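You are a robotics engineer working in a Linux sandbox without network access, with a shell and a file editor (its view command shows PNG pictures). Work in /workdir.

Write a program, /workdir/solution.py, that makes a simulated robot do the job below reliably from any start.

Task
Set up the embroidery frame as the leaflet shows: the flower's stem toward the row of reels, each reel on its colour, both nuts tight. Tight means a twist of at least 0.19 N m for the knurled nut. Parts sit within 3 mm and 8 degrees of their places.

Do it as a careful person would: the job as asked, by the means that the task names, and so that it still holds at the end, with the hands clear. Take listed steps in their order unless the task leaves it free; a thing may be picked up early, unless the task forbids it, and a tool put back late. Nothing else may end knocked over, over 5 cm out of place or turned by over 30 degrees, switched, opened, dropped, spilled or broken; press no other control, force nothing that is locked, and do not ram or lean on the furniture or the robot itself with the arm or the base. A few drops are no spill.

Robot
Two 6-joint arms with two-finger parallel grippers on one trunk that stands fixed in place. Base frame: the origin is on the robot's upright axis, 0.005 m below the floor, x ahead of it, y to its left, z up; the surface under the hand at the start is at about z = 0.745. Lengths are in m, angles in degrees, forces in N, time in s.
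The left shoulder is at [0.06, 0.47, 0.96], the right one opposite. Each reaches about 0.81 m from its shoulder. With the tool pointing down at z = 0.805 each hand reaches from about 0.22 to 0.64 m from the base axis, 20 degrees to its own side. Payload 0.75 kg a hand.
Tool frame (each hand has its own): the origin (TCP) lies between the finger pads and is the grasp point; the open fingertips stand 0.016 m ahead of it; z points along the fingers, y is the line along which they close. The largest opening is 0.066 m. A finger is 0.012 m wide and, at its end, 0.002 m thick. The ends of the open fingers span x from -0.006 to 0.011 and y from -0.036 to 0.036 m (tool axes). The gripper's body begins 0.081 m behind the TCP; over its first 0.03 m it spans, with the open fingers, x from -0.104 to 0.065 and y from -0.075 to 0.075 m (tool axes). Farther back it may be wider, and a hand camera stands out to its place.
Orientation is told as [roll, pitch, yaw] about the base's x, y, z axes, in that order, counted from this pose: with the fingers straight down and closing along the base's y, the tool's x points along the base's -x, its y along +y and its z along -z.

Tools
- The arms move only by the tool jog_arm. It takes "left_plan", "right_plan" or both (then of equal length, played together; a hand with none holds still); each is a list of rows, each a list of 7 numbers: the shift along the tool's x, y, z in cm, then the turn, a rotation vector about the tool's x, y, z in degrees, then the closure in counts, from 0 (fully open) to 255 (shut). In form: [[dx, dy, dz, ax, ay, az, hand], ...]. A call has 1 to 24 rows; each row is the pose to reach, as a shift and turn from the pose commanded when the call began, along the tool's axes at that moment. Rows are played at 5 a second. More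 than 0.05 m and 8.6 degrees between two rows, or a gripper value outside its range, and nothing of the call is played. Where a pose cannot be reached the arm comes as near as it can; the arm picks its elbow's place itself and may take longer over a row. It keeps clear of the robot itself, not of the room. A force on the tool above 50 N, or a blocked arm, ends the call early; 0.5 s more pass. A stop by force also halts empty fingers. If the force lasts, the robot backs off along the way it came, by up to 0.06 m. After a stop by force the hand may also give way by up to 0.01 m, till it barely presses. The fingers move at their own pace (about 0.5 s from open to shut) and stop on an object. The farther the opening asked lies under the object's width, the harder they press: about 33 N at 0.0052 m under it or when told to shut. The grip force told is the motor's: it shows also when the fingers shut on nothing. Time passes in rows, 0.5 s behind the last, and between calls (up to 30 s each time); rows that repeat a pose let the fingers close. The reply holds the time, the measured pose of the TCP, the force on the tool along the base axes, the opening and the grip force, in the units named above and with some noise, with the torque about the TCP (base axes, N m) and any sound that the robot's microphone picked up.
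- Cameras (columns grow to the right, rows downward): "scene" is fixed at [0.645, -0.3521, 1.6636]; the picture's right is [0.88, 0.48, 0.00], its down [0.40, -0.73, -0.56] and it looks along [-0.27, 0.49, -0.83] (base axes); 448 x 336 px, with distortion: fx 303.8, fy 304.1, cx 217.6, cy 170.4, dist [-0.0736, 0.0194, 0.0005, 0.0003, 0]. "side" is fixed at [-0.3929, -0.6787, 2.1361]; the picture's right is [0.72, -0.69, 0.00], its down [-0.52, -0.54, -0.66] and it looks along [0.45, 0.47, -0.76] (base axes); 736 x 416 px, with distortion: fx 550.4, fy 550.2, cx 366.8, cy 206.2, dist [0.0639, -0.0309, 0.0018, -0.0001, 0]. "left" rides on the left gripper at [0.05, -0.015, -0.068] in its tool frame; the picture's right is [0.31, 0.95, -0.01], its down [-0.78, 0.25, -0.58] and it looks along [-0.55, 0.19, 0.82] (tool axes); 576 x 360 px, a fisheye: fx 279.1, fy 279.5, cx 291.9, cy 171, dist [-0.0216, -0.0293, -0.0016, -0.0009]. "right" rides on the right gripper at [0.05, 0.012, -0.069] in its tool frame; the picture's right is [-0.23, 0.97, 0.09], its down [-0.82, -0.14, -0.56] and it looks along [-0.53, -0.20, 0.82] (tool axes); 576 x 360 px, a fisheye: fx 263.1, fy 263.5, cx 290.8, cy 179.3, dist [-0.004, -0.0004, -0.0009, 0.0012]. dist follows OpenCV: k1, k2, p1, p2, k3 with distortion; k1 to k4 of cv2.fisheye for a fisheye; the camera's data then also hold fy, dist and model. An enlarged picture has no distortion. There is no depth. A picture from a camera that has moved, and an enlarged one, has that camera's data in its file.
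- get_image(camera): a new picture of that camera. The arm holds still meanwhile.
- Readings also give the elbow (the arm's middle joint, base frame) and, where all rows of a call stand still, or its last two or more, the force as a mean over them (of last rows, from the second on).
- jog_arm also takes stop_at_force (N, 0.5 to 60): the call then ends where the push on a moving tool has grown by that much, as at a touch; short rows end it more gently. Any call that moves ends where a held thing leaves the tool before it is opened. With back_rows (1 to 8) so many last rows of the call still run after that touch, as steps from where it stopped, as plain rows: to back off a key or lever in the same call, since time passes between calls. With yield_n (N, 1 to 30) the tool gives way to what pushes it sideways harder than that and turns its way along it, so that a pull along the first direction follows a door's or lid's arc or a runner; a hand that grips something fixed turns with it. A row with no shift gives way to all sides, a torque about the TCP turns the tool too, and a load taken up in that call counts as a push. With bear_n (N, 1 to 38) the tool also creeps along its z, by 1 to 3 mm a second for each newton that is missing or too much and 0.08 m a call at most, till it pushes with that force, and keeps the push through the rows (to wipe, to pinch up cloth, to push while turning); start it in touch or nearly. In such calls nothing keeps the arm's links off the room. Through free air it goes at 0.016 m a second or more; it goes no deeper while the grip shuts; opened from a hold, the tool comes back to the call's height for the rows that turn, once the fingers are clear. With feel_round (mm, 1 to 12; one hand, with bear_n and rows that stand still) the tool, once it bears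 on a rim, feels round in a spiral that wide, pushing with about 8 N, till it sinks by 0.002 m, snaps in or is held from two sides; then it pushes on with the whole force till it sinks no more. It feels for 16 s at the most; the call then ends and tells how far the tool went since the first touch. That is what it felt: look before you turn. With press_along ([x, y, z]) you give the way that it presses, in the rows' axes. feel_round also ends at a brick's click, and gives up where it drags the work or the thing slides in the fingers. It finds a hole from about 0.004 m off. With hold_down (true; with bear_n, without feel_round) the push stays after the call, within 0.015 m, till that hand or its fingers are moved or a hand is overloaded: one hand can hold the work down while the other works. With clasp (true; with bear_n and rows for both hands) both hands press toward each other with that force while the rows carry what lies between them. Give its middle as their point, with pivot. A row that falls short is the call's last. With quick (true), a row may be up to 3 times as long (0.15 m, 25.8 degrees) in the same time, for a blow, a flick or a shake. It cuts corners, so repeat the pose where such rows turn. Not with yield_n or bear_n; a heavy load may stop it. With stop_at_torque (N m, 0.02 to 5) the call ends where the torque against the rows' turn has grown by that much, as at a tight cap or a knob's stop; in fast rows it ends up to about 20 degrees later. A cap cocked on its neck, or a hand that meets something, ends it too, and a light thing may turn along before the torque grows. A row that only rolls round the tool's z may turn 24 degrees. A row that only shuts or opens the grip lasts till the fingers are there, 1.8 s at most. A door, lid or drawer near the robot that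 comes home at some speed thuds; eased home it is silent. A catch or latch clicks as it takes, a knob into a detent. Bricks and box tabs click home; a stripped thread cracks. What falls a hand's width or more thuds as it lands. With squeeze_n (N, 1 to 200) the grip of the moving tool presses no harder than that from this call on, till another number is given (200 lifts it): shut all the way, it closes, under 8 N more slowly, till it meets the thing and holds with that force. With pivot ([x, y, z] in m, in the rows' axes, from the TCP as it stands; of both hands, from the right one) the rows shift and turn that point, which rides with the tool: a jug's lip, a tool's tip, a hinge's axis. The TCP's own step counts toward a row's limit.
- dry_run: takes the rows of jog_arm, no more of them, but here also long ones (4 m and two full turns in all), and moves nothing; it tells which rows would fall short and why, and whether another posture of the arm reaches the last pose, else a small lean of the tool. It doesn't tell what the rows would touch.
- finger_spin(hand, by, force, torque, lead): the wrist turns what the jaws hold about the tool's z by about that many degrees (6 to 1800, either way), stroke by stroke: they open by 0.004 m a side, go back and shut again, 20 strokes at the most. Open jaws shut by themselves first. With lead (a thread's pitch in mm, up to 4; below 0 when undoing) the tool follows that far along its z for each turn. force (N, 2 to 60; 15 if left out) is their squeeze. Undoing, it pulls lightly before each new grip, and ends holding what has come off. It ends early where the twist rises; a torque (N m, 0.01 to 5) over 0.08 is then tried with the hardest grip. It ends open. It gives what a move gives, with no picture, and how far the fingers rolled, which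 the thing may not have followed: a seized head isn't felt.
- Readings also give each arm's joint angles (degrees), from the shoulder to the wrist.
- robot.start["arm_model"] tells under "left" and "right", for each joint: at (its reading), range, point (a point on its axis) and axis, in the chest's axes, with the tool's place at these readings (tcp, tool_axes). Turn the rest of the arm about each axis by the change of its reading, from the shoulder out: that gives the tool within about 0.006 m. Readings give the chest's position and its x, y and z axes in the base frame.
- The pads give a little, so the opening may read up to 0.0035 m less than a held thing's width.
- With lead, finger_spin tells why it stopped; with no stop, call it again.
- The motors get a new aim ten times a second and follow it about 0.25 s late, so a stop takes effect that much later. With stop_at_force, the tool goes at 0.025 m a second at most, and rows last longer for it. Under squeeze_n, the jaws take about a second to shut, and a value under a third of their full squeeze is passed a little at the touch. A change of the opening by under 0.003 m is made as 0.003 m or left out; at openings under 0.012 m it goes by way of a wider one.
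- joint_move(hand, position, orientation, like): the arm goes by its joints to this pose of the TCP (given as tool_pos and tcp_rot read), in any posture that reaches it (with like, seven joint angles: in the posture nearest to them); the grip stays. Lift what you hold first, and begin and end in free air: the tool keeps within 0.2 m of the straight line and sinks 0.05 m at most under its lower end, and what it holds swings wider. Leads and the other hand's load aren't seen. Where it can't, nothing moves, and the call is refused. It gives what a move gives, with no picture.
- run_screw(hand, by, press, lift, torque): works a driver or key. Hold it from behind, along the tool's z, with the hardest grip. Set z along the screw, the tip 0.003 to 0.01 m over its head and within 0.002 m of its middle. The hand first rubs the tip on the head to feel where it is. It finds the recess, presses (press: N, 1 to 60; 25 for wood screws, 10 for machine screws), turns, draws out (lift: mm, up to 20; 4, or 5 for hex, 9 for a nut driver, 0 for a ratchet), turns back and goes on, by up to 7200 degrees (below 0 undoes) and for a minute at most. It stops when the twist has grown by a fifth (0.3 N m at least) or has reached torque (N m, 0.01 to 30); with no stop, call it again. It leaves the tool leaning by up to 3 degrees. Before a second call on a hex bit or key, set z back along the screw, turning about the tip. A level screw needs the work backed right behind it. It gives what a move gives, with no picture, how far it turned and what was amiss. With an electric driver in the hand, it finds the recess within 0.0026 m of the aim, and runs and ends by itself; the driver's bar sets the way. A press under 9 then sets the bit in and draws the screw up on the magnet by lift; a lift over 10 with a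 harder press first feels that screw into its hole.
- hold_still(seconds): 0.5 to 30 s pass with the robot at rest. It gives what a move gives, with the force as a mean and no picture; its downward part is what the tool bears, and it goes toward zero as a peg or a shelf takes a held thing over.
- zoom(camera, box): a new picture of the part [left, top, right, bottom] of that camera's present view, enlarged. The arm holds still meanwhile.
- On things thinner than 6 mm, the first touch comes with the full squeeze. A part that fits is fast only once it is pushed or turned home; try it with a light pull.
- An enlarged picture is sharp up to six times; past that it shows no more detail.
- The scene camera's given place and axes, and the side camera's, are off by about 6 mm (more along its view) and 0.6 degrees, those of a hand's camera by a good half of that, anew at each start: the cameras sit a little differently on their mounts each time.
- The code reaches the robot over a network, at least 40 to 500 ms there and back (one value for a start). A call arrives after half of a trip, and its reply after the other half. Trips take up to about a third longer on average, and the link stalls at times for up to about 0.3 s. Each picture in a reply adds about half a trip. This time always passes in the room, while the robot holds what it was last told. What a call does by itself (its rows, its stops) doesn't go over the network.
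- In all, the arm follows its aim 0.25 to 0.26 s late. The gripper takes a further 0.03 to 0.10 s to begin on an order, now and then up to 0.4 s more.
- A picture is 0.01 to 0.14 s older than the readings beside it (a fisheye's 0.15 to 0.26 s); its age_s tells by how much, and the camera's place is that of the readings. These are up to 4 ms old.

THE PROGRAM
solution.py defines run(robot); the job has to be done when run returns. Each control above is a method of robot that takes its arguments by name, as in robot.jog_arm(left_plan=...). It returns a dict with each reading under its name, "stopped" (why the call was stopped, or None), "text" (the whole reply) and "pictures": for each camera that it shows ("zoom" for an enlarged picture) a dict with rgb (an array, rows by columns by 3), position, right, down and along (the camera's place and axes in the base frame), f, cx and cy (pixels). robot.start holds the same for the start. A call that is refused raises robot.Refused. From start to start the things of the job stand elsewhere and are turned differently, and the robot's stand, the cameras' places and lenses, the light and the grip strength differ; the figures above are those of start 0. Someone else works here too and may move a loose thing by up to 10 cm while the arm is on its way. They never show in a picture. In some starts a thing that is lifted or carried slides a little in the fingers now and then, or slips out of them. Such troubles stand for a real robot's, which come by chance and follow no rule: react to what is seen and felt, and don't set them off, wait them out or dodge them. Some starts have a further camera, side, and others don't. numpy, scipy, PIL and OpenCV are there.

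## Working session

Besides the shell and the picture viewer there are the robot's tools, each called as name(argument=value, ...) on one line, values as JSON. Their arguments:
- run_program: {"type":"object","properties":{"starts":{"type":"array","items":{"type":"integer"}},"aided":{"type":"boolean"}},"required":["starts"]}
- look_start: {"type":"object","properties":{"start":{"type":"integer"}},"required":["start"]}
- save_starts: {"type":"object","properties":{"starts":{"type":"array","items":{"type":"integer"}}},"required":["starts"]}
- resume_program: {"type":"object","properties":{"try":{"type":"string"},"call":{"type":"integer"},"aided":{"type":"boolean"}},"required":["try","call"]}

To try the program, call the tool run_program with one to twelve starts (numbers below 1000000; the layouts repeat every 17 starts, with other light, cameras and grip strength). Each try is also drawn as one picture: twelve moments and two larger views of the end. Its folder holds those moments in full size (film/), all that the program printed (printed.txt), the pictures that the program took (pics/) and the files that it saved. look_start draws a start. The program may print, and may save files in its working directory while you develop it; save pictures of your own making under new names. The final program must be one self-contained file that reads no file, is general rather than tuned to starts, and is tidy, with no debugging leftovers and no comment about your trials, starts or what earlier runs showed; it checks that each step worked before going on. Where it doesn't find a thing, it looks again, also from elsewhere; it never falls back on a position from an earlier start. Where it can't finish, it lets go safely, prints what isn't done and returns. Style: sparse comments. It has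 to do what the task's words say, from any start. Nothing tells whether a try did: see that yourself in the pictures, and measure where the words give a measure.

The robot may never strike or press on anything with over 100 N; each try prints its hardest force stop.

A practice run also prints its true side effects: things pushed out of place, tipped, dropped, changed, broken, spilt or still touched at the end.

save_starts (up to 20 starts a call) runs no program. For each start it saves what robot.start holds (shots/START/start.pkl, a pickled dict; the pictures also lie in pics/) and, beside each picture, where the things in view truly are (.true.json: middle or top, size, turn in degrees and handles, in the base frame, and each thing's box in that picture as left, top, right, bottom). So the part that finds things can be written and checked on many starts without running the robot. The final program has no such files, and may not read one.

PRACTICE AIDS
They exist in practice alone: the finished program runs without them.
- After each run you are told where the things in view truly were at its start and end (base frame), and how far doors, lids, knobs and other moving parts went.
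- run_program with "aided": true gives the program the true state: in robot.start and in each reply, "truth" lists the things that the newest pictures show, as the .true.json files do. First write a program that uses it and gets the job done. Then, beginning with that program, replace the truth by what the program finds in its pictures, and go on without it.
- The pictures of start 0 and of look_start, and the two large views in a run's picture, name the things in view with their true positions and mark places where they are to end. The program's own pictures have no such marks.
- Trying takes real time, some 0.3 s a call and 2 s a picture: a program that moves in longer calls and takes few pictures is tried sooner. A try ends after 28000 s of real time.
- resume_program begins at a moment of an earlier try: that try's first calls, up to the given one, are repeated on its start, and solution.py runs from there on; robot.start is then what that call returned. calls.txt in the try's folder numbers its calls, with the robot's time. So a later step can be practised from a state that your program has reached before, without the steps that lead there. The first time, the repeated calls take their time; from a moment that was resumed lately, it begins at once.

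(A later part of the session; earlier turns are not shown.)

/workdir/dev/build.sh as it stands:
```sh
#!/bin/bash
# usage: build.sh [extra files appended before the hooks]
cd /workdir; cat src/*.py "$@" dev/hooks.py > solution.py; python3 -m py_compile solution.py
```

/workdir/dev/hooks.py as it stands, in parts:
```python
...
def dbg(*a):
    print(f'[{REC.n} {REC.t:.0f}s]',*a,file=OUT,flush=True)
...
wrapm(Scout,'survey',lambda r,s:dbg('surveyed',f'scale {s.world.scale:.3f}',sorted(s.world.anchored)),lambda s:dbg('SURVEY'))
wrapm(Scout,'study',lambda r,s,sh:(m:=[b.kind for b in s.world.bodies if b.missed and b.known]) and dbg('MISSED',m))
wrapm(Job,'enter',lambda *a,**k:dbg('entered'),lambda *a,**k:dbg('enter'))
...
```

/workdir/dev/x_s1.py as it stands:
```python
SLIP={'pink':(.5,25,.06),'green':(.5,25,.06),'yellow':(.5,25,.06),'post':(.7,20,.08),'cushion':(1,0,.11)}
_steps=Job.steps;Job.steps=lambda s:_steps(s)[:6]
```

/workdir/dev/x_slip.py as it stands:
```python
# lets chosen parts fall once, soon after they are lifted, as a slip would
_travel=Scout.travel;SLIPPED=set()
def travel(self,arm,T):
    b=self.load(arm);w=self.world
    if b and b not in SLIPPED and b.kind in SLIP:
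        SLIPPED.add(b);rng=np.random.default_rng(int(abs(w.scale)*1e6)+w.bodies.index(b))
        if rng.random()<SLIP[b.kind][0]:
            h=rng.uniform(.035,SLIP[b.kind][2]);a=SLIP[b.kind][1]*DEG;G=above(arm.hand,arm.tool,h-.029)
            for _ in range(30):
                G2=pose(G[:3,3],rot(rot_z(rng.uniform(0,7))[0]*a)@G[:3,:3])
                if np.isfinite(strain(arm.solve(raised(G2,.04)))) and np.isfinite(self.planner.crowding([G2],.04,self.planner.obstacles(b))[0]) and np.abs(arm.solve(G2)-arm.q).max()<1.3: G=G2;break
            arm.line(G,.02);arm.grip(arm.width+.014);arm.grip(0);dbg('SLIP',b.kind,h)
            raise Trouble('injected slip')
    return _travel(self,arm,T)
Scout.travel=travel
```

```bash
cd /workdir && sed -i "s/wrapm(Scout,'study',lambda r,s,sh:/wrapm(Scout,'study',lambda r,s,sh,*a:/" dev/hooks.py && dev/build.sh dev/x_slip.py dev/x_s1.py; python3 -m pyflakes solution.py 2>&1 | head -5; rm -rf runs/025*
```

```text
python3.13: No module named pyflakes
```

run_program(starts=[2,7,10,116,105], aided=true)

```text
start 2: the program ran to its end; ended at 872 s after 477 calls; force stops 0; side effects: none; picture: runs/026_start2/film.png
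truly, at the start (base frame, m): hoop frame base middle [0.48, -0.008, 0.79], turned -108.0 degrees; frame post middle [0.293, -0.093, 0.76], turned 7.0 degrees; frame post middle [0.206, -0.373, 0.76], turned 160.0 degrees; hoop cradle middle [0.377, 0.298, 0.747], turned -96.0 degrees; hooped flower embroidery middle [0.461, -0.249, 0.745], turned -171.0 degrees; clamp ring middle [0.725, 0.225, 0.742], turned -38.0 degrees; pink floss reel middle [0.34, -0.237, 0.755], turned -144.0 degrees; green floss reel middle [0.254, -0.276, 0.755], turned 14.0 degrees; yellow floss reel middle [0.45, -0.446, 0.755], turned 149.0 degrees; pincushion middle [0.427, -0.391, 0.754], turned -172.0 degrees; knurled nut middle [0.364, -0.399, 0.744], turned -169.0 degrees; knurled nut middle [0.27, -0.36, 0.744], turned 40.0 degrees; embroidery frame leaflet middle [0.677, -0.216, 0.87], turned -100.0 degrees
truly, at the end (base frame, m): hoop frame base middle [0.479, -0.009, 0.79], turned -109.0 degrees; frame post middle [0.535, 0.06, 0.783], turned 22.0 degrees; frame post middle [0.481, -0.098, 0.783], turned 81.0 degrees; hoop cradle middle [0.377, 0.298, 0.747], turned -96.0 degrees; hooped flower embroidery middle [0.461, -0.249, 0.745], turned -171.0 degrees; clamp ring middle [0.725, 0.225, 0.742], turned -38.0 degrees; pink floss reel middle [0.443, 0.102, 0.777], turned -18.0 degrees; green floss reel middle [0.43, 0.062, 0.777], turned 152.0 degrees; yellow floss reel middle [0.417, 0.023, 0.777], turned -109.0 degrees; pincushion middle [0.393, -0.053, 0.776], turned -132.0 degrees; knurled nut middle [0.364, -0.399, 0.744], turned -169.0 degrees; knurled nut middle [0.27, -0.36, 0.744], turned 40.0 degrees; pencil cup middle [0.514, 0.514, 0.785], turned -66.0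 degrees; bead box middle [0.483, 0.709, 0.746], turned 87.0 degrees
The frame is set up.
calls 477, real 609 s, cpu 63 s

start 7: the program ran to its end; ended at 1626 s after 796 calls; force stops 0; side effects: none; picture: runs/026_start7/film.png
truly, at the start (base frame, m): hoop frame base middle [0.471, 0.04, 0.791], turned -102.0 degrees; frame post middle [0.43, -0.326, 0.759], turned 98.0 degrees; frame post middle [0.372, -0.151, 0.759], turned -13.0 degrees; hoop cradle middle [0.391, 0.332, 0.744], turned -96.0 degrees; hooped flower embroidery middle [0.504, -0.199, 0.742], turned -67.0 degrees; clamp ring middle [0.658, 0.327, 0.739], turned -174.0 degrees; green floss reel middle [0.272, -0.307, 0.753], turned 37.0 degrees; pink floss reel middle [0.337, -0.119, 0.753], turned -121.0 degrees; yellow floss reel middle [0.328, -0.185, 0.753], turned -130.0 degrees; pincushion middle [0.295, -0.231, 0.752], turned 2.0 degrees; knurled nut middle [0.283, -0.09, 0.741], turned 99.0 degrees; knurled nut middle [0.349, -0.278, 0.741], turned -170.0 degrees; embroidery frame leaflet middle [0.718, -0.057, 0.867], turned -96.0 degrees
truly, at the end (base frame, m): hoop frame base middle [0.472, 0.04, 0.791], turned -102.0 degrees; frame post middle [0.522, 0.12, 0.782], turned 174.0 degrees; frame post middle [0.348, -0.176, 0.747], turned -46.0 degrees; hoop cradle middle [0.391, 0.332, 0.744], turned -96.0 degrees; hooped flower embroidery middle [0.504, -0.199, 0.742], turned -67.0 degrees; clamp ring middle [0.658, 0.327, 0.739], turned -174.0 degrees; green floss reel middle [0.42, 0.151, 0.776], turned 95.0 degrees; pink floss reel middle [0.411, 0.109, 0.776], turned -82.0 degrees; yellow floss reel middle [0.402, 0.065, 0.776], turned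 105.0 degrees; pincushion middle [0.387, -0.017, 0.776], turned -62.0 degrees; knurled nut middle [0.283, -0.09, 0.741], turned 99.0 degrees; knurled nut middle [0.349, -0.278, 0.741], turned -170.0 degrees; black thread cone middle [0.423, 0.607, 0.794], turned -134.0 degrees; blank card middle [0.273, -0.67, 0.747], turned -85.0 degrees
Stopped: the fingers closed to 17.3 mm on the post.
Not done: post.
calls 796, real 1162 s, cpu 232 s

start 10: the program ran to its end; ended at 567 s after 280 calls; force stops 0; side effects: none; picture: runs/026_start10/film.png
truly, at the start (base frame, m): hoop frame base middle [0.394, -0.106, 0.802], turned -90.0 degrees; frame post middle [0.39, -0.446, 0.771], turned -83.0 degrees; frame post middle [0.265, -0.34, 0.771], turned -64.0 degrees; hoop cradle middle [0.306, 0.207, 0.756], turned -78.0 degrees; hooped flower embroidery middle [0.52, -0.36, 0.754], turned -46.0 degrees; clamp ring middle [0.543, 0.224, 0.751], turned 48.0 degrees; yellow floss reel middle [0.545, -0.117, 0.765], turned 1.0 degrees; green floss reel middle [0.35, -0.276, 0.765], turned 51.0 degrees; pink floss reel middle [0.384, -0.337, 0.765], turned 27.0 degrees; pincushion middle [0.402, -0.278, 0.764], turned 87.0 degrees; knurled nut middle [0.387, -0.514, 0.754], turned -93.0 degrees; knurled nut middle [0.455, -0.492, 0.754], turned 178.0 degrees; pencil cup middle [0.68, 0.132, 0.794], turned -178.0 degrees; embroidery frame leaflet middle [0.695, -0.174, 0.879], turned -86.0 degrees
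truly, at the end (base frame, m): hoop frame base middle [0.394, -0.106, 0.802], turned -90.0 degrees; frame post middle [0.427, -0.019, 0.794], turned -8.0 degrees; frame post middle [0.425, -0.193, 0.794], turned -80.0 degrees; hoop cradle middle [0.306, 0.207, 0.756], turned -78.0 degrees; hooped flower embroidery middle [0.52, -0.36, 0.754], turned -46.0 degrees; clamp ring middle [0.543, 0.224, 0.751], turned 48.0 degrees; yellow floss reel middle [0.322, -0.008, 0.788], turned -14.0 degrees; green floss reel middle [0.322, -0.052, 0.788], turned 126.0 degrees; pink floss reel middle [0.322, -0.096, 0.788], turned 58.0 degrees; pincushion middle [0.324, -0.179, 0.787], turned -3.0 degrees; knurled nut middle [0.387, -0.514, 0.754], turned -93.0 degrees; knurled nut middle [0.455, -0.492, 0.754], turned 178.0 degrees; bead box middle [0.264, 0.634, 0.766], turned -78.0 degrees; chalk box middle [0.373, 0.642, 0.755], turned -170.0 degrees; mailer leaflet middle [0.638, 0.591, 0.879], turned -86.0 degrees; pink mailer right inner wall middle [0.321, 0.745, 0.748], turned to 0.0 degrees (shut 90.0, open 0.0)
truly, parts that move: pink mailer right inner wall turns from 90 (shut) to 0 (open) degrees: 0 at the start, 0 to 0 on the way, 0 at the end
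The frame is set up.
calls 280, real 398 s, cpu 43 s

start 116: the program ran to its end; ended at 941 s after 397 calls; force stops 0; side effects: none; picture: runs/026_start116/film.png
truly, at the start (base frame, m): hoop frame base middle [0.405, 0.166, 0.805], turned -89.0 degrees; frame post middle [0.339, -0.16, 0.772], turned -85.0 degrees; frame post middle [0.248, -0.085, 0.772], turned -98.0 degrees; hoop cradle middle [0.262, 0.444, 0.756], turned -94.0 degrees; hooped flower embroidery middle [0.478, -0.103, 0.754], turned -63.0 degrees; clamp ring middle [0.58, 0.434, 0.751], turned 39.0 degrees; yellow floss reel middle [0.224, -0.008, 0.765], turned 143.0 degrees; green floss reel middle [0.43, -0.231, 0.765], turned -125.0 degrees; pink floss reel middle [0.24, 0.081, 0.765], turned -117.0 degrees; pincushion middle [0.351, -0.051, 0.765], turned -86.0 degrees; knurled nut middle [0.225, -0.24, 0.754], turned -134.0 degrees; knurled nut middle [0.335, -0.27, 0.754], turned -113.0 degrees; embroidery frame leaflet middle [0.653, 0.059, 0.878], turned -89.0 degrees; grey thread cone middle [0.387, 0.673, 0.804], turned -76.0 degrees
truly, at the end (base frame, m): hoop frame base middle [0.405, 0.166, 0.805], turned -89.0 degrees; frame post middle [0.339, -0.16, 0.772], turned -85.0 degrees; frame post middle [0.248, -0.085, 0.772], turned -98.0 degrees; hoop cradle middle [0.262, 0.444, 0.756], turned -94.0 degrees; hooped flower embroidery middle [0.478, -0.103, 0.754], turned -63.0 degrees; clamp ring middle [0.58, 0.434, 0.751], turned 39.0 degrees; yellow floss reel middle [0.325, 0.27, 0.791], turned 75.0 degrees; green floss reel middle [0.327, 0.222, 0.791], turned 45.0 degrees; pink floss reel middle [0.27, 0.108, 0.758], turned 148.0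 degrees; pincushion middle [0.351, -0.051, 0.765], turned -86.0 degrees; knurled nut middle [0.225, -0.24, 0.754], turned -134.0 degrees; knurled nut middle [0.335, -0.27, 0.754], turned -113.0 degrees; grey thread cone middle [0.387, 0.673, 0.804], turned -76.0 degrees; blank card middle [0.308, -0.603, 0.759], turned -102.0 degrees
Stopped: no arm can carry the pink.
Not done: pink reel, cushion, post, post.
calls 397, real 644 s, cpu 142 s

start 105: the program ran to its end; ended at 1368 s after 592 calls; force stops 0; side effects: none; picture: runs/026_start105/film.png
truly, at the start (base frame, m): hoop frame base middle [0.436, 0.092, 0.792], turned -82.0 degrees; frame post middle [0.454, -0.301, 0.759], turned -130.0 degrees; frame post middle [0.634, -0.282, 0.759], turned -114.0 degrees; hoop cradle middle [0.306, 0.342, 0.744], turned -66.0 degrees; hooped flower embroidery middle [0.57, -0.125, 0.741], turned -47.0 degrees; clamp ring middle [0.598, 0.41, 0.738], turned 45.0 degrees; pink floss reel middle [0.293, -0.003, 0.753], turned -71.0 degrees; green floss reel middle [0.517, -0.309, 0.753], turned 152.0 degrees; yellow floss reel middle [0.312, -0.061, 0.753], turned -66.0 degrees; pincushion middle [0.406, -0.086, 0.752], turned -154.0 degrees; knurled nut middle [0.416, -0.253, 0.741], turned -148.0 degrees; knurled nut middle [0.353, -0.282, 0.741], turned -55.0 degrees; embroidery frame leaflet middle [0.725, 0.024, 0.866], turned -81.0 degrees
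truly, at the end (base frame, m): hoop frame base middle [0.436, 0.093, 0.792], turned -82.0 degrees; frame post middle [0.489, -0.252, 0.747], turned 144.0 degrees; frame post middle [0.456, 0.189, 0.783], turned -30.0 degrees; hoop cradle middle [0.306, 0.342, 0.744], turned -66.0 degrees; hooped flower embroidery middle [0.57, -0.125, 0.741], turned -47.0 degrees; clamp ring middle [0.598, 0.41, 0.738], turned 45.0 degrees; pink floss reel middle [0.344, 0.183, 0.777], turned 78.0 degrees; green floss reel middle [0.351, 0.138, 0.777], turned 145.0 degrees; yellow floss reel middle [0.357, 0.091, 0.777], turned -41.0 degrees; pincushion middle [0.374, 0.007, 0.777], turned -131.0 degrees; knurled nut middle [0.416, -0.253, 0.741], turned -148.0 degrees; knurled nut middle [0.353, -0.282, 0.741], turned -55.0 degrees; grey thread cone middle [0.637, -0.394, 0.791], turned -31.0 degrees; blank card middle [0.501, -0.677, 0.746], turned -72.0 degrees
Stopped: the fingers closed to 18.1 mm on the post.
Not done: post.
calls 592, real 914 s, cpu 197 s
```

```bash
cd /workdir && cat > dev/story.sh <<'E'
#!/bin/bash
# the main events of tries
for r in "$@"; do echo "## $r"; awk '/surveyed/{f=1} f' /workdir/runs/$r/dbg.txt | awk '/SURVEY/{s=1;print} /surveyed/{s=0} !s' | grep "SLIP\|TROUBLE\|carry \|found\|SURVEY\|RETRIEVE\|REFUSED" | sed 's/ [0-9]*s\]/]/; s/  */ /g; s/found \([a-z]*\) \([0-9]\) [a-z]* /found \1 \2 /' | cut -c1-${W:-100}; done
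E
chmod +x dev/story.sh; dev/story.sh 026_start{2,7,116} | head -120
```

```text
## 026_start2
[30] carry pink right cost 2.1 tilt 33 True [0.442, 0.099, 0.761] tips 0 0 w 0.023
[44] SLIP pink 0.05206963057741679
[44] TROUBLE injected slip
[55] found pink 1 err [-0.4 0.1 0.2] tilt 90.0/90
[61] carry pink right cost 2.5 tilt 50 False [0.51, -0.47, 0.738] tips 1 0 w 0.023
[93] found ring 0 err [-0.5 -1.7 -0.5] tilt 0.0/0 yaw 143.0/-38.0
[93] carry pink right cost 2.0 tilt 33 True [0.442, 0.099, 0.76] tips 0 0 w 0.023
[118] carry green right cost 1.3 tilt 26 True [0.429, 0.06, 0.761] tips 0 0 w 0.023
[133] SLIP green 0.04590481572513124
[133] TROUBLE injected slip
[140] found green 1 
[142] carry green right cost 4.4 tilt 50 False [0.51, -0.47, 0.738] tips 1 0 w 0.023
[217] found ring 0 
[217] carry green right cost 1.2 tilt 26 True [0.428, 0.059, 0.761] tips 0 0 w 0.023
[243] carry yellow right cost 0.8 tilt 18 True [0.416, 0.02, 0.761] tips 0 0 w 0.023
[271] carry cushion right cost 0.2 tilt -0 True [0.395, -0.056, 0.761] tips 0 0 w 0.041
[286] SLIP cushion 0.07414000362263179
[286] TROUBLE injected slip
[292] found cushion 0 err [-0.3 -0.2 -0.3] tilt 0.0/0
[294] carry cushion right cost 0.2 tilt -0 True [0.394, -0.056, 0.761] tips 0 0 w 0.041
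[320] carry post left cost 0.8 tilt 18 True [0.534, 0.059, 0.761] tips 0 0 w 0.024
[339] SLIP post 0.05078055576139624
[339] TROUBLE injected slip
[348] found post 1 err [-0.3 0.3 -0.1] tilt 90.0/90
[350] carry post left cost 0.8 tilt 54 False [0.49, 0.34, 0.738] tips 1 0 w 0.024
[373] carry post left cost 0.9 tilt 18 True [0.534, 0.059, 0.76] tips 0 0 w 0.024
[410] carry post right cost 1.0 tilt -26 True [0.482, -0.1, 0.76] tips 0 0 w 0.024
[427] SLIP post 0.0496632708811647
[427] TROUBLE injected slip
[433] carry post right cost 1.0 tilt -26 True [0.482, -0.098, 0.76] tips 0 0 w 0.024
## 026_start7
[32] carry green right cost 0.1 tilt -9 False [0.28, -0.03, 0.735] tips 0 0 w 0.024
[45] SLIP green 0.04466418481527901
[45] TROUBLE injected slip
[51] found green 1 err [-1.5 1.6 0.5] tilt 90.0/90
[53] carry green right cost 0.3 tilt 72 False [0.458, -0.275, 0.747] tips 1 1 w 0.024
[70] carry green right cost 1.6 tilt -40 False [0.48, -0.3, 0.735] tips 1 0 w 0.024
[94] carry green right cost 0.1 tilt -0 False [0.28, -0.03, 0.735] tips 0 0 w 0.024
[116] carry green left cost 0.1 tilt -0 True [0.418, 0.149, 0.758] tips 0 0 w 0.024
[149] carry pink left cost 1.0 tilt 26 True [0.409, 0.105, 0.758] tips 0 0 w 0.024
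[162] SLIP pink 0.05839048924151782
[162] TROUBLE injected slip
[171] found pink 1 
[171] found post 0 
[173] carry pink right cost 3.4 tilt 54 False [0.48, -0.3, 0.734] tips 1 0 w 0.024
[194] carry pink right cost 1.8 tilt 33 True [0.408, 0.105, 0.758] tips 0 0 w 0.024
[220] carry yellow right cost 1.1 tilt 18 True [0.399, 0.062, 0.758] tips 0 0 w 0.024
[235] SLIP yellow 0.045944247712784395
[235] TROUBLE injected slip
[242] found yellow 1 err [-0.1 0.4 0.5] tilt 90.0/90
[244] carry yellow right cost 0.1 tilt 90 False [0.344, -0.138, 0.746] tips 1 1 w 0.024
[261] carry yellow right cost 1.7 tilt 50 False [0.48, -0.3, 0.734] tips 1 0 w 0.024
[283] carry yellow right cost 1.0 tilt 18 True [0.399, 0.062, 0.758] tips 0 0 w 0.024
[323] carry cushion right cost 0.3 tilt -0 True [0.386, -0.02, 0.758] tips 0 0 w 0.043
[337] SLIP cushion 0.09610217701290553
[337] TROUBLE injected slip
[343] found cushion 1 err [-0.4 0.4 1.2] tilt 90.0/91
[345] carry cushion right cost 2.9 tilt 50 False [0.49, -0.33, 0.734] tips 1 0 w 0.043
[366] carry cushion right cost 0.3 tilt 9 True [0.386, -0.021, 0.758] tips 0 0 w 0.043
[390] carry post left cost 2.2 tilt 40 True [0.521, 0.116, 0.758] tips 0 0 w 0.026
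[407] SLIP post 0.05039433884611178
[407] TROUBLE injected slip
[416] found post 1 err [-0.6 0.7 0.3] tilt 90.0/90
[418] carry post right cost 0.2 tilt 72 False [0.225, -0.011, 0.748] tips 1 1 w 0.026
[426] TROUBLE the fingers closed to 17.3 mm on the post
[427] SURVEY
[493] carry post right cost 0.0 tilt -0 False [0.28, -0.03, 0.734] tips 0 0 w 0.026
[511] carry post left cost 0.2 tilt 9 True [0.519, 0.116, 0.758] tips 0 0 w 0.026
[594] carry post right cost 0.1 tilt 90 False [0.475, -0.321, 0.748] tips 1 1 w 0.026
[605] TROUBLE the fingers closed to 17.3 mm on the post
[611] carry post right cost 0.1 tilt 90 False [0.475, -0.321, 0.748] tips 1 1 w 0.026
[617] TROUBLE the fingers closed to 17.3 mm on the post
[618] SURVEY
[684] carry post right cost 0.1 tilt 90 False [0.475, -0.321, 0.747] tips 1 1 w 0.026
[690] TROUBLE the fingers closed to 17.3 mm on the post
[696] found post 1 err [-0.6 0.6 0.3] tilt 90.0/90
[698] carry post right cost 0.1 tilt 90 False [0.475, -0.321, 0.748] tips 1 1 w 0.026
[704] TROUBLE the fingers closed to 17.3 mm on the post
[705] SURVEY
[771] carry post right cost 0.1 tilt 90 False [0.475, -0.321, 0.747] tips 1 1 w 0.026
[778] TROUBLE the fingers closed to 17.5 mm on the post
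[784] carry post right cost 0.1 tilt 90 False [0.475, -0.321, 0.747] tips 1 1 w 0.026
[791] TROUBLE the fingers closed to 17.3 mm on the post
## 026_start116
[31] carry yellow left cost 0.7 tilt 9 True [0.325, 0.272, 0.769] tips 0 0 w 0.026
[46] SLIP yellow 0.0469328780565952
[46] TROUBLE injected slip
[59] found yellow 1 err [-0.1 -2.1 -0.3] tilt 90.0/90
[63] carry yellow left cost 4.1 tilt -0 False [0.488, 0.536, 0.756] tips 1 1 w 0.040
[82] carry yellow left cost 1.2 tilt -40 False [0.5, 0.56, 0.744] tips 1 0 w 0.026
[104] carry yellow left cost 0.2 tilt -0 True [0.326, 0.272, 0.769] tips 0 0 w 0.025
[109] found yellow 0 err [-0.8 1.1 -0.1] tilt 0.0/0
[109] RETRIEVE yellow True yellow err [-0.8 1.1 -0.1] tilt 0.0/0
[109] carry yellow left cost 0.2 tilt -0 True [0.326, 0.272, 0.769] tips 0 0 w 0.025
[139] carry green right cost 0.1 tilt -0 False [0.28, -0.04, 0.743] tips 0 0 w 0.026
[155] SLIP green 0.043731376207856006
[155] TROUBLE injected slip
[161] found green 1 err [ 1.6 -1.3 -0.2] tilt 90.0/90
[163] carry green right cost 1.5 tilt 54 False [0.42, -0.2, 0.743] tips 1 0 w 0.025
[181] carry green right cost 0.1 tilt -0 False [0.28, -0.04, 0.743] tips 0 0 w 0.025
[202] carry green left cost 0.3 tilt 9 True [0.326, 0.224, 0.769] tips 0 0 w 0.025
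[229] carry pink left cost 0.5 tilt 9 True [0.326, 0.177, 0.769] tips 0 0 w 0.025
[244] SLIP pink 0.044153302508186686
[244] TROUBLE injected slip
[252] found pink 1 err [-0.4 -1.2 -0.2] tilt 90.0/90
[254] TROUBLE no arm can carry the pink
[254] SURVEY
[322] TROUBLE no arm can carry the pink
[325] TROUBLE no arm can carry the pink
[325] SURVEY
[392] TROUBLE no arm can carry the pink
[395] TROUBLE no arm can carry the pink
```

```bash
cd /workdir && wc -l src/*.py && cat src/a_geom.py src/b_solids.py src/c_shapes.py
```

```text
  198 src/a_geom.py
  125 src/b_solids.py
   89 src/c_shapes.py
   81 src/d_track.py
  320 src/e_world.py
  201 src/f_find.py
  201 src/g_arm.py
  246 src/h_plan.py
  147 src/i_scout.py
  339 src/j_job.py
 1947 total
"""Assembles the embroidery frame: reels, pincushion, posts, cradle, hoop, clamp ring, nuts.

Solid models of the parts and fingers are fitted to the edges in every picture. One Kalman
filter holds the parts' poses together with the errors of the arms and cameras.
"""
import collections
import contextlib
import functools
import itertools

import cv2
import numpy as np
from scipy.spatial.transform import Rotation

DEG = np.pi / 180
MM = 1e-3
HANDS = ('left', 'right')
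UP = np.array([0., 0., 1.])
DOWN = np.diag([-1., 1., -1.])


# ---------------------------------------------------------------- geometry

def rot_z(a):
    c, s = np.cos(a), np.sin(a)
    return np.array([[c, -s, 0], [s, c, 0], [0, 0, 1.]])


def rot_y(a):
    c, s = np.cos(a), np.sin(a)
    return np.array([[c, 0, s], [0, 1., 0], [-s, 0, c]])


def rot(vector):
    return cv2.Rodrigues(np.array(vector, float))[0]


def rotvec(R):
    return Rotation.from_matrix(R).as_rotvec()


def pose(p=(0, 0, 0), R=None):
    T = np.eye(4)
    T[:3, 3] = p
    if R is not None:
        T[:3, :3] = R
    return T


def twist(v):
    return pose(v[:3], rot(v[3:]))


def inverse(T):
    return pose(-T[:3, :3].T @ T[:3, 3], T[:3, :3].T)


def apply(T, points):
    return np.asarray(points, float) @ T[:3, :3].T + T[:3, 3]


def raised(T, height):
    return pose(UP * height) @ T


def turned(T, point, angle):
    """A pose turned about the upright through a point."""
    return pose(point, rot_z(angle)) @ pose(-point) @ T


def heading(T):
    return np.arctan2(T[1, 0], T[0, 0])


def lean(T):
    return np.arccos(np.clip(T[2, 2], -1, 1))


def quarters(T):
    """By how many quarter turns a thing is tipped."""
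    return round(lean(T) / (90 * DEG))


def wrap(a, period=2 * np.pi):
    return (a + period / 2) % period - period / 2


def norm(v):
    return np.linalg.norm(v, axis=-1)


def unit(v):
    return v / (norm(v)[..., None] + 1e-12)


def lattice(low, high, step):
    return np.stack(np.meshgrid(*(np.arange(a, b, step) for a, b in zip(low, high))), -1).astype(float)


def circle(radius, count):
    a = np.arange(count) * 2 * np.pi / count
    return radius * np.c_[np.cos(a), np.sin(a)]


def level(points, z):
    return np.concatenate([points, np.full_like(points[..., :1], z)], -1)


# ---------------------------------------------------------------- kinematics

SHOULDER = {'left': np.array([.06, .47, .96]), 'right': np.array([.06, -.47, .96])}
UPPER_ARM = np.array([.06, 0, .3])
FOREARM, HAND_LENGTH = .2997, .1998


def chain(hand, q):
    """Points on the six joint axes, the axes, and the tool's pose."""
    R0 = rot_z(q[0])
    R2 = R0 @ rot_y(q[1] + q[2])
    R3 = R2 @ rot_z(q[3])
    R5 = R3 @ rot_y(q[4]) @ rot_z(q[5])
    shoulder = SHOULDER[hand]
    elbow = shoulder + R0 @ rot_y(q[1]) @ UPPER_ARM
    wrist = elbow + R2[:, 2] * FOREARM
    return ((shoulder, shoulder, elbow, wrist, wrist, wrist),
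            (UP, R0[:, 1], R0[:, 1], R2[:, 2], R3[:, 1], R5[:, 2]),
            pose(wrist + R5[:, 2] * HAND_LENGTH, R5))


def forward(hand, q):
    return chain(hand, q)[2]


def joints_for(hand, T):
    """Elbow-up joint angles; a pose out of reach gives the stretched arm."""
    w = T[:3, 3] - T[:3, 2] * HAND_LENGTH - SHOULDER[hand]
    a, b, kink = np.hypot(*UPPER_ARM[::2]), FOREARM, np.arctan2(*UPPER_ARM[::2])
    bend = np.arccos(np.clip((w @ w - a * a - b * b) / (2 * a * b), -1, 1))
    q0 = np.arctan2(w[1], w[0])
    q1 = np.arctan2(np.hypot(w[0], w[1]), w[2]) - np.arctan2(b * np.sin(bend), a + b * np.cos(bend)) - kink
    q2 = bend + kink
    M = (rot_z(q0) @ rot_y(q1 + q2)).T @ T[:3, :3]
    return np.array([q0, q1, q2, np.arctan2(M[1, 2], M[0, 2]), np.arccos(np.clip(M[2, 2], -1, 1)),
                     np.arctan2(M[2, 1], -M[2, 0])])


# ---------------------------------------------------------------- pictures

class Shot:
    def __init__(self, camera, data):
        self.camera = camera
        self.rgb = np.ascontiguousarray(data['rgb'])
        self.soft = cv2.GaussianBlur(self.rgb.astype(np.float32), (0, 0), .7)
        self.size = np.array(self.rgb.shape[1::-1])
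        self.focal = np.array([data['f'], data.get('fy', data['f'])], float)
        self.centre = np.array([data['cx'], data['cy']], float)
        self.model, self.dist = data.get('model'), data.get('dist')
        u, _, vt = np.linalg.svd(np.array([data['right'], data['down'], data['along']], float).T)
        self.told = pose(data['position'], u @ vt)

    def project(self, P):
        k = self.dist
        if self.model == 'fisheye':
            r = np.hypot(P[..., 0], P[..., 1]) + 1e-12
            t = np.arctan2(r, P[..., 2])
            t2 = np.minimum(t, 1.15) ** 2
            u = P[..., :2] * (t * (1 + t2 * (k[0] + t2 * (k[1] + t2 * (k[2] + t2 * k[3])))) / r)[..., None]
        else:
            u = P[..., :2] / np.maximum(P[..., 2:], 1e-3)
            if self.model:
                r2 = np.minimum((u * u).sum(-1, keepdims=True), 1.3)
                u = u * (1 + r2 * (k[0] + r2 * k[1]))
        return u * self.focal + self.centre

    def rays(self, pixels):
        u = (np.asarray(pixels, float) - self.centre) / self.focal
        seen = norm(u)[..., None] + 1e-12
        r, k = seen, self.dist
        if self.model:
            for _ in range(8):
                r2 = np.minimum(r * r, 1.3)
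                high = r2 * (k[2] + r2 * k[3]) if self.model == 'fisheye' else 0
                r = seen / (1 + r2 * (k[0] + r2 * (k[1] + high)))
        t = r if self.model == 'fisheye' else np.arctan(r)
        return np.concatenate([u / seen * np.sin(t), np.cos(t)], -1)

    def shows(self, P, margin=3):
        u = self.project(P)
        inside = (u > margin).all(-1) & (u < self.size - 1 - margin).all(-1) & (P[..., 2] > 0)
        if self.model == 'fisheye':
            inside &= norm(u - self.size / 2) < self.size[0] / 2 - 12 - margin
        return inside

    def sample(self, pixels):
        return cv2.remap(self.soft, np.clip(pixels, -9, 3000).astype(np.float32), None, cv2.INTER_LINEAR,
                         borderMode=cv2.BORDER_REPLICATE)


# ---------------------------------------------------------------- solids

class Tube:
    """An upright cylinder, hollow if it has a bore. Sizes are given in mm."""

    def __init__(self, radius, z0, z1, top, side=None, bore=0, at=(0, 0), edges='tsb'):
        self.radius, self.bore, self.z0, self.z1 = radius * MM, bore * MM, z0 * MM, z1 * MM
        self.at, self.kinds = np.array(at) * MM, edges
        self.colours = np.array([np.multiply(top, .52) if side is None else side, top], float)
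        self.middle = np.append(self.at, (self.z0 + self.z1) / 2)
        self.reach = np.hypot(self.radius, (self.z1 - self.z0) / 2)

    def _crossings(self, eye, d, radius):
        o = eye[:2] - self.at
        a, b = (d[:, :2] ** 2).sum(1) + 1e-12, d[:, :2] @ o
        square = b * b - a * (o @ o - radius * radius)
        root = np.sqrt(np.abs(square)) * np.sign(square)
        return (-b - root) / a, (-b + root) / a

    def hit(self, eye, d):
        dz = np.where(np.abs(d[:, 2]) < 1e-9, 1e-9, d[:, 2])
        ta, tb = (self.z1 - eye[2]) / dz, (self.z0 - eye[2]) / dz
        lid = np.minimum(ta, tb)
        enter, leave = self._crossings(eye, d, self.radius)
        enter, leave = np.maximum(enter, lid), np.minimum(leave, np.maximum(ta, tb))
        if self.bore:
            near, far = self._crossings(eye, d, self.bore)
            enter = np.where((near < enter) & (enter < far), far, enter)
        return np.where((enter < leave) & (enter > 0), enter, np.inf), enter == lid

    def edges(self, eye, spacing):
        for radius in filter(None, (self.radius, self.bore)):
            for kind, z in (('t', self.z1), ('b', self.z0)):
                if kind in self.kinds:
                    a = np.linspace(0, 2 * np.pi, int(np.clip(2 * np.pi * radius / spacing, 10, 110)), endpoint=False)
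                    c, s = np.cos(a), np.sin(a)
                    yield np.c_[self.at + radius * np.c_[c, s], z + 0 * a], np.c_[-s, c, 0 * a]
        o = eye[:2] - self.at
        if 's' in self.kinds and norm(o) > 1.3 * self.radius:
            n = int(np.clip((self.z1 - self.z0) * norm(o) / norm(eye - self.middle) / spacing, 1, 30))
            z = self.z0 + (np.arange(n) + .5) / n * (self.z1 - self.z0)
            for sign in (-1, 1):
                a = np.arctan2(o[1], o[0]) + sign * np.arccos(self.radius / norm(o))
                rim = self.at + self.radius * np.array([np.cos(a), np.sin(a)])
                yield np.c_[np.tile(rim, (n, 1)), z], np.tile(UP, (n, 1))

    def distance(self, P):
        r = norm(P[..., :2] - self.at)
        aside = np.maximum(r - self.radius, self.bore - r) if self.bore else r - self.radius
        return np.maximum(aside, np.maximum(P[..., 2] - self.z1, self.z0 - P[..., 2]))

    def skin(self, spacing):
        rim = self.at + circle(self.radius, int(2 * np.pi * self.radius / spacing) + 3)
        return np.vstack([level(rim, self.z0), level(rim, self.z1)])


class Dome(Tube):
    """The spheroid within a cylinder; its side colour is the sheen at its outline."""

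    def _rounded(self, eye):
        axes = np.array([self.radius, self.radius, (self.z1 - self.z0) / 2])
        return axes, (eye - self.middle) / axes

    def hit(self, eye, d):
        axes, o = self._rounded(eye)
        a, b = ((d / axes) ** 2).sum(1), d / axes @ o
        square = b * b - a * (o @ o - 1)
        return np.where((square > 0) & (b < 0), (-b - np.sqrt(np.abs(square))) / a, np.inf), square > .17 * a

    def edges(self, eye, spacing):
        axes, o = self._rounded(eye)
        across = np.linalg.svd(o[None])[2][1:]
        ring = circle(1, int(np.clip(2 * np.pi * self.radius / spacing, 10, 110)))
        yield (self.middle + (o / (o @ o) + ring @ across * np.sqrt(abs(1 - 1 / (o @ o)))) * axes,
               unit(ring[:, ::-1] * [-1, 1] @ across * axes))


class Block:
    """The solid between two rectangles (x0, x1, y0, y1, z), in mm."""
    FACES = ((4, 5, 6), (0, 1, 2), (0, 1, 5), (1, 2, 6), (2, 3, 7), (3, 0, 4))
    EDGES = {'t': ((4, 5), (5, 6), (6, 7), (7, 4)), 'b': ((0, 1), (1, 2), (2, 3), (3, 0)),
             's': ((0, 4), (1, 5), (2, 6), (3, 7))}

    def __init__(self, low, high, top, side=None, edges='tsb'):
        self.corners = np.array([(r[i], r[j], r[4]) for r in (low, high)
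                                 for i, j in ((0, 2), (1, 2), (1, 3), (0, 3))]) * MM
        self.kinds = edges
        self.colours = np.array([np.multiply(top, .52) if side is None else side, top], float)
        self.middle = self.corners.mean(0)
        self.reach = norm(self.corners - self.middle).max()
        a, b, c = self.corners[np.transpose(self.FACES)]
        normals = unit(np.cross(b - a, c - a) * 1e6)
        self.normals = normals * np.sign(((a - self.middle) * normals).sum(1))[:, None]
        self.offsets = (self.normals * a).sum(1)

    def hit(self, eye, d):
        slope = d @ self.normals.T + 1e-12
        t = (self.offsets - self.normals @ eye) / slope
        entries = np.where(slope < 0, t, -np.inf)
        enter, leave = entries.max(1), np.where(slope > 0, t, np.inf).min(1)
        return np.where((enter < leave) & (enter > 0), enter, np.inf), entries.argmax(1) == 0

    def edges(self, eye, spacing):
        for kind in self.kinds:
            for i, j in self.EDGES[kind]:
                a, b = self.corners[i], self.corners[j]
                n = int(np.clip(norm(b - a) / spacing, 1, 70))
                yield a + np.outer((np.arange(n) + .5) / n, b - a), np.tile(unit(b - a), (n, 1))

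    def distance(self, P):
        return (P @ self.normals.T - self.offsets).max(-1)

    def skin(self, spacing):
        points = self.corners[[[[0, 1], [3, 2]], [[4, 5], [7, 6]]], :]
        for _ in range(3):
            points = np.linspace(*points, int(norm(points[1] - points[0]).max() / spacing) + 2, axis=2)
        outer = np.ones(points.shape[:3], bool)
        outer[1:-1, 1:-1, 1:-1] = False
        return points[outer]


def box(x0, x1, y0, y1, z0, z1, colour, **more):
    return Block((x0, x1, y0, y1, z0), (x0, x1, y0, y1, z1), colour, **more)


# ---------------------------------------------------------------- the kit, in mm at its nominal size

MAT, WOOD, DARK, SHADED = (140, 125, 160), (213, 170, 125), (116, 82, 68), (60, 40, 34)
BRASS, STEEL, RED, WHITE = (235, 200, 90), (200, 193, 208), (178, 58, 64), (238, 228, 240)
HOLE, BLACK, PETAL, CHROME = (38, 25, 20), (35, 35, 35), (228, 130, 168), (200, 194, 207)
FLOSS = {'pink': (248, 150, 196), 'green': (75, 143, 100), 'yellow': (240, 193, 56)}

BOARD_TOP, PEG_TOP, THREAD_END, ROD_TOP, WELL_TOP = 24, 58, 103.7, 114.8, 31.5
RODS = ((-90, 32.7), (90, 32.7))
PEGS = ((-100, -75.4), (-55, -75.4), (-10, -75.4))
WELL, BLOOM = (75, -71.3), (0, 17)
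HEIGHT = dict(base=BOARD_TOP, cushion=36.4, post=50, cradle=20.4, hoop=16, ring=10, nut=15,
              **dict.fromkeys(FLOSS, 38))
RADIUS = dict(cushion=22, post=13, cradle=74, hoop=64, ring=74, nut=13, **dict.fromkeys(FLOSS, 12.2))
LEDGE, RIM = 4, 11
PITCH, LEAD_IN, THREAD = 1.25, 2.5, 12


def base_solids(colours=()):
    solids = [box(-129.7, 129.7, -107.1, 107.1, 3.5, 22.8, WOOD),
              Tube(27, BOARD_TOP, WELL_TOP - .3, BRASS, side=(125, 85, 30), bore=23, at=WELL)]
    for at in RODS:
        solids += [Tube(3.9, BOARD_TOP, THREAD_END, STEEL, side=(160, 120, 84), at=at, edges='s'),
                   Tube(3.9, THREAD_END, 113.2, STEEL, side=STEEL, at=at)]
    for at, colour in zip(PEGS, colours):
        solids += [spot(17.9, BOARD_TOP + .3, FLOSS[colour], at),
                   Tube(3, BOARD_TOP, PEG_TOP - 2, WOOD, side=(155, 113, 70), at=at, edges='s')]
    return solids


def spot(radius, z, colour=HOLE, at=(0, 0), edges='t'):
    return Tube(radius, z - .1, z + .05, colour, at=at, edges=edges)


def ears(start, height, colour):
    return [solid for side in (-1, 1) for solid in
            (box(side * start, side * 105.7, -13.9, 13.9, 0, height, colour), spot(4.4, height, at=(side * 90, 0)))]


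def tipped(kind, tips, scale):
    """The pose of a part that rests over the origin, tipped by so many quarter turns."""
    if not tips:
        return np.eye(4)
    origin = (-HEIGHT[kind] / 2, 0, RADIUS[kind]) if tips == 1 else (0, 0, HEIGHT[kind])
    return pose(np.multiply(origin, MM * scale), rot_y(tips * 90 * DEG))


def finger(side):
    cuts = np.array([(-1.6, 8.5, .17, 1.83, 15.7), (-14.3, 15.3, 3.65, 18.1, -20), (-14, 19, 4, 27.5, -41),
                     (-14, 24.8, 4.5, 27, -43.3), (-14, 27.5, 6, 27.3, -49.3), (-14, 17, 10, 32, -70)])
    cuts[:, 2:4] *= side
    return [Block(low, high, BLACK, side=BLACK, edges='ts' if high[4] > 0 else '') for high, low in zip(cuts, cuts[1:])]


SHAPES = {
    'base': base_solids(),
    'cushion': [Tube(21.8, 0, 20, SHADED, side=SHADED, edges='sb'), Dome(21.2, 5, 36, RED, side=(200, 140, 140))],
    'post': [Tube(13, 40, 50, DARK, edges='ts'), Tube(9.5, 14, 40, DARK, edges=''),
             Tube(13, 0, 14, SHADED, side=SHADED, edges='sb'), spot(4.5, 50)],
    'cradle': [Tube(74, 0, RIM, WOOD, bore=66), Tube(67, 0, LEDGE, WOOD, bore=56.9), *ears(70.4, 20.4, WOOD)],
    'hoop': [Tube(64, 0, 15.6, WOOD, bore=56.8), Tube(58, 0, 1.5, WHITE, edges=''),
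             spot(20, 1.6, PETAL, BLOOM, ''), spot(6.1, 1.7, FLOSS['yellow'], BLOOM)],
    'ring': [Tube(74, 0, 10, DARK, bore=59), *ears(68, 10, DARK)],
    'nut': [Tube(12, 14, 15, CHROME, side=(90, 80, 90), edges='t'),
            Tube(12.8, 0, 14, (100, 90, 105), side=(100, 90, 105), edges=''), spot(4.4, 15, (35, 33, 37))],
    'leaflet': [Block((-210, 210, -96.5, -94, 4.5), (-210, 210, 52.8, 55, 266.6), WHITE, side=WHITE)],
    **{name: [Tube(12.4, 35, 38, WOOD, edges='t'), Tube(11.9, 3, 35, colour, edges='s'),
              Tube(12.4, 0, 3, WOOD, edges='b'), spot(3.5, 38)] for name, colour in FLOSS.items()},
}
# The small parts as they are lit when they have fallen over.
FALLEN = {
    'cushion': [Tube(21.8, 0, 20, DARK, side=DARK), SHAPES['cushion'][1]],
    'post': [Tube(9.5, 14, 36, DARK, side=DARK, edges='s'), Tube(13, 36, 50, SHADED, side=DARK, edges='ts'),
             Tube(13, 0, 14, SHADED, side=DARK, edges='sb')],
    'nut': [Tube(12.5, 6, 15, CHROME, side=CHROME), Tube(7.5, 0, 6, CHROME, side=CHROME, edges='sb')],
    **{name: [Tube(11.9, 3, 35, colour, side=colour, edges='s'), Tube(12.4, 35, 38, (130, 95, 65), side=WOOD),
              Tube(12.4, 0, 3, (130, 95, 65), side=WOOD)] for name, colour in FLOSS.items()},
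}
FINGERS = {side: finger(side) for side in (-1, 1)}
PLATFORM = [box(-300, 180, -600, 600, 770, 850, BLACK)]
WALL = [box(-900, 900, 100, 200, 0, 900, WHITE)]
BACK = [box(610, 900, -900, 900, 0, 270, WHITE)]
LINKS = ([box(-22, 22, -25, 25, 0, 270, BLACK), box(-25, 85, -50, 50, 260, 330, BLACK),
          box(-60, 60, -60, 60, -100, 50, BLACK)],
         [box(-22, 22, -35, 35, 0, 320, BLACK)],
         [box(-25, 35, -65, 65, -115, -72, BLACK), box(-104, -25, -28, 28, -135, -81, BLACK),
          box(-30, 30, -35, 35, -215, -115, BLACK), box(35, 68, -32, 32, -100, -66, BLACK)])
```

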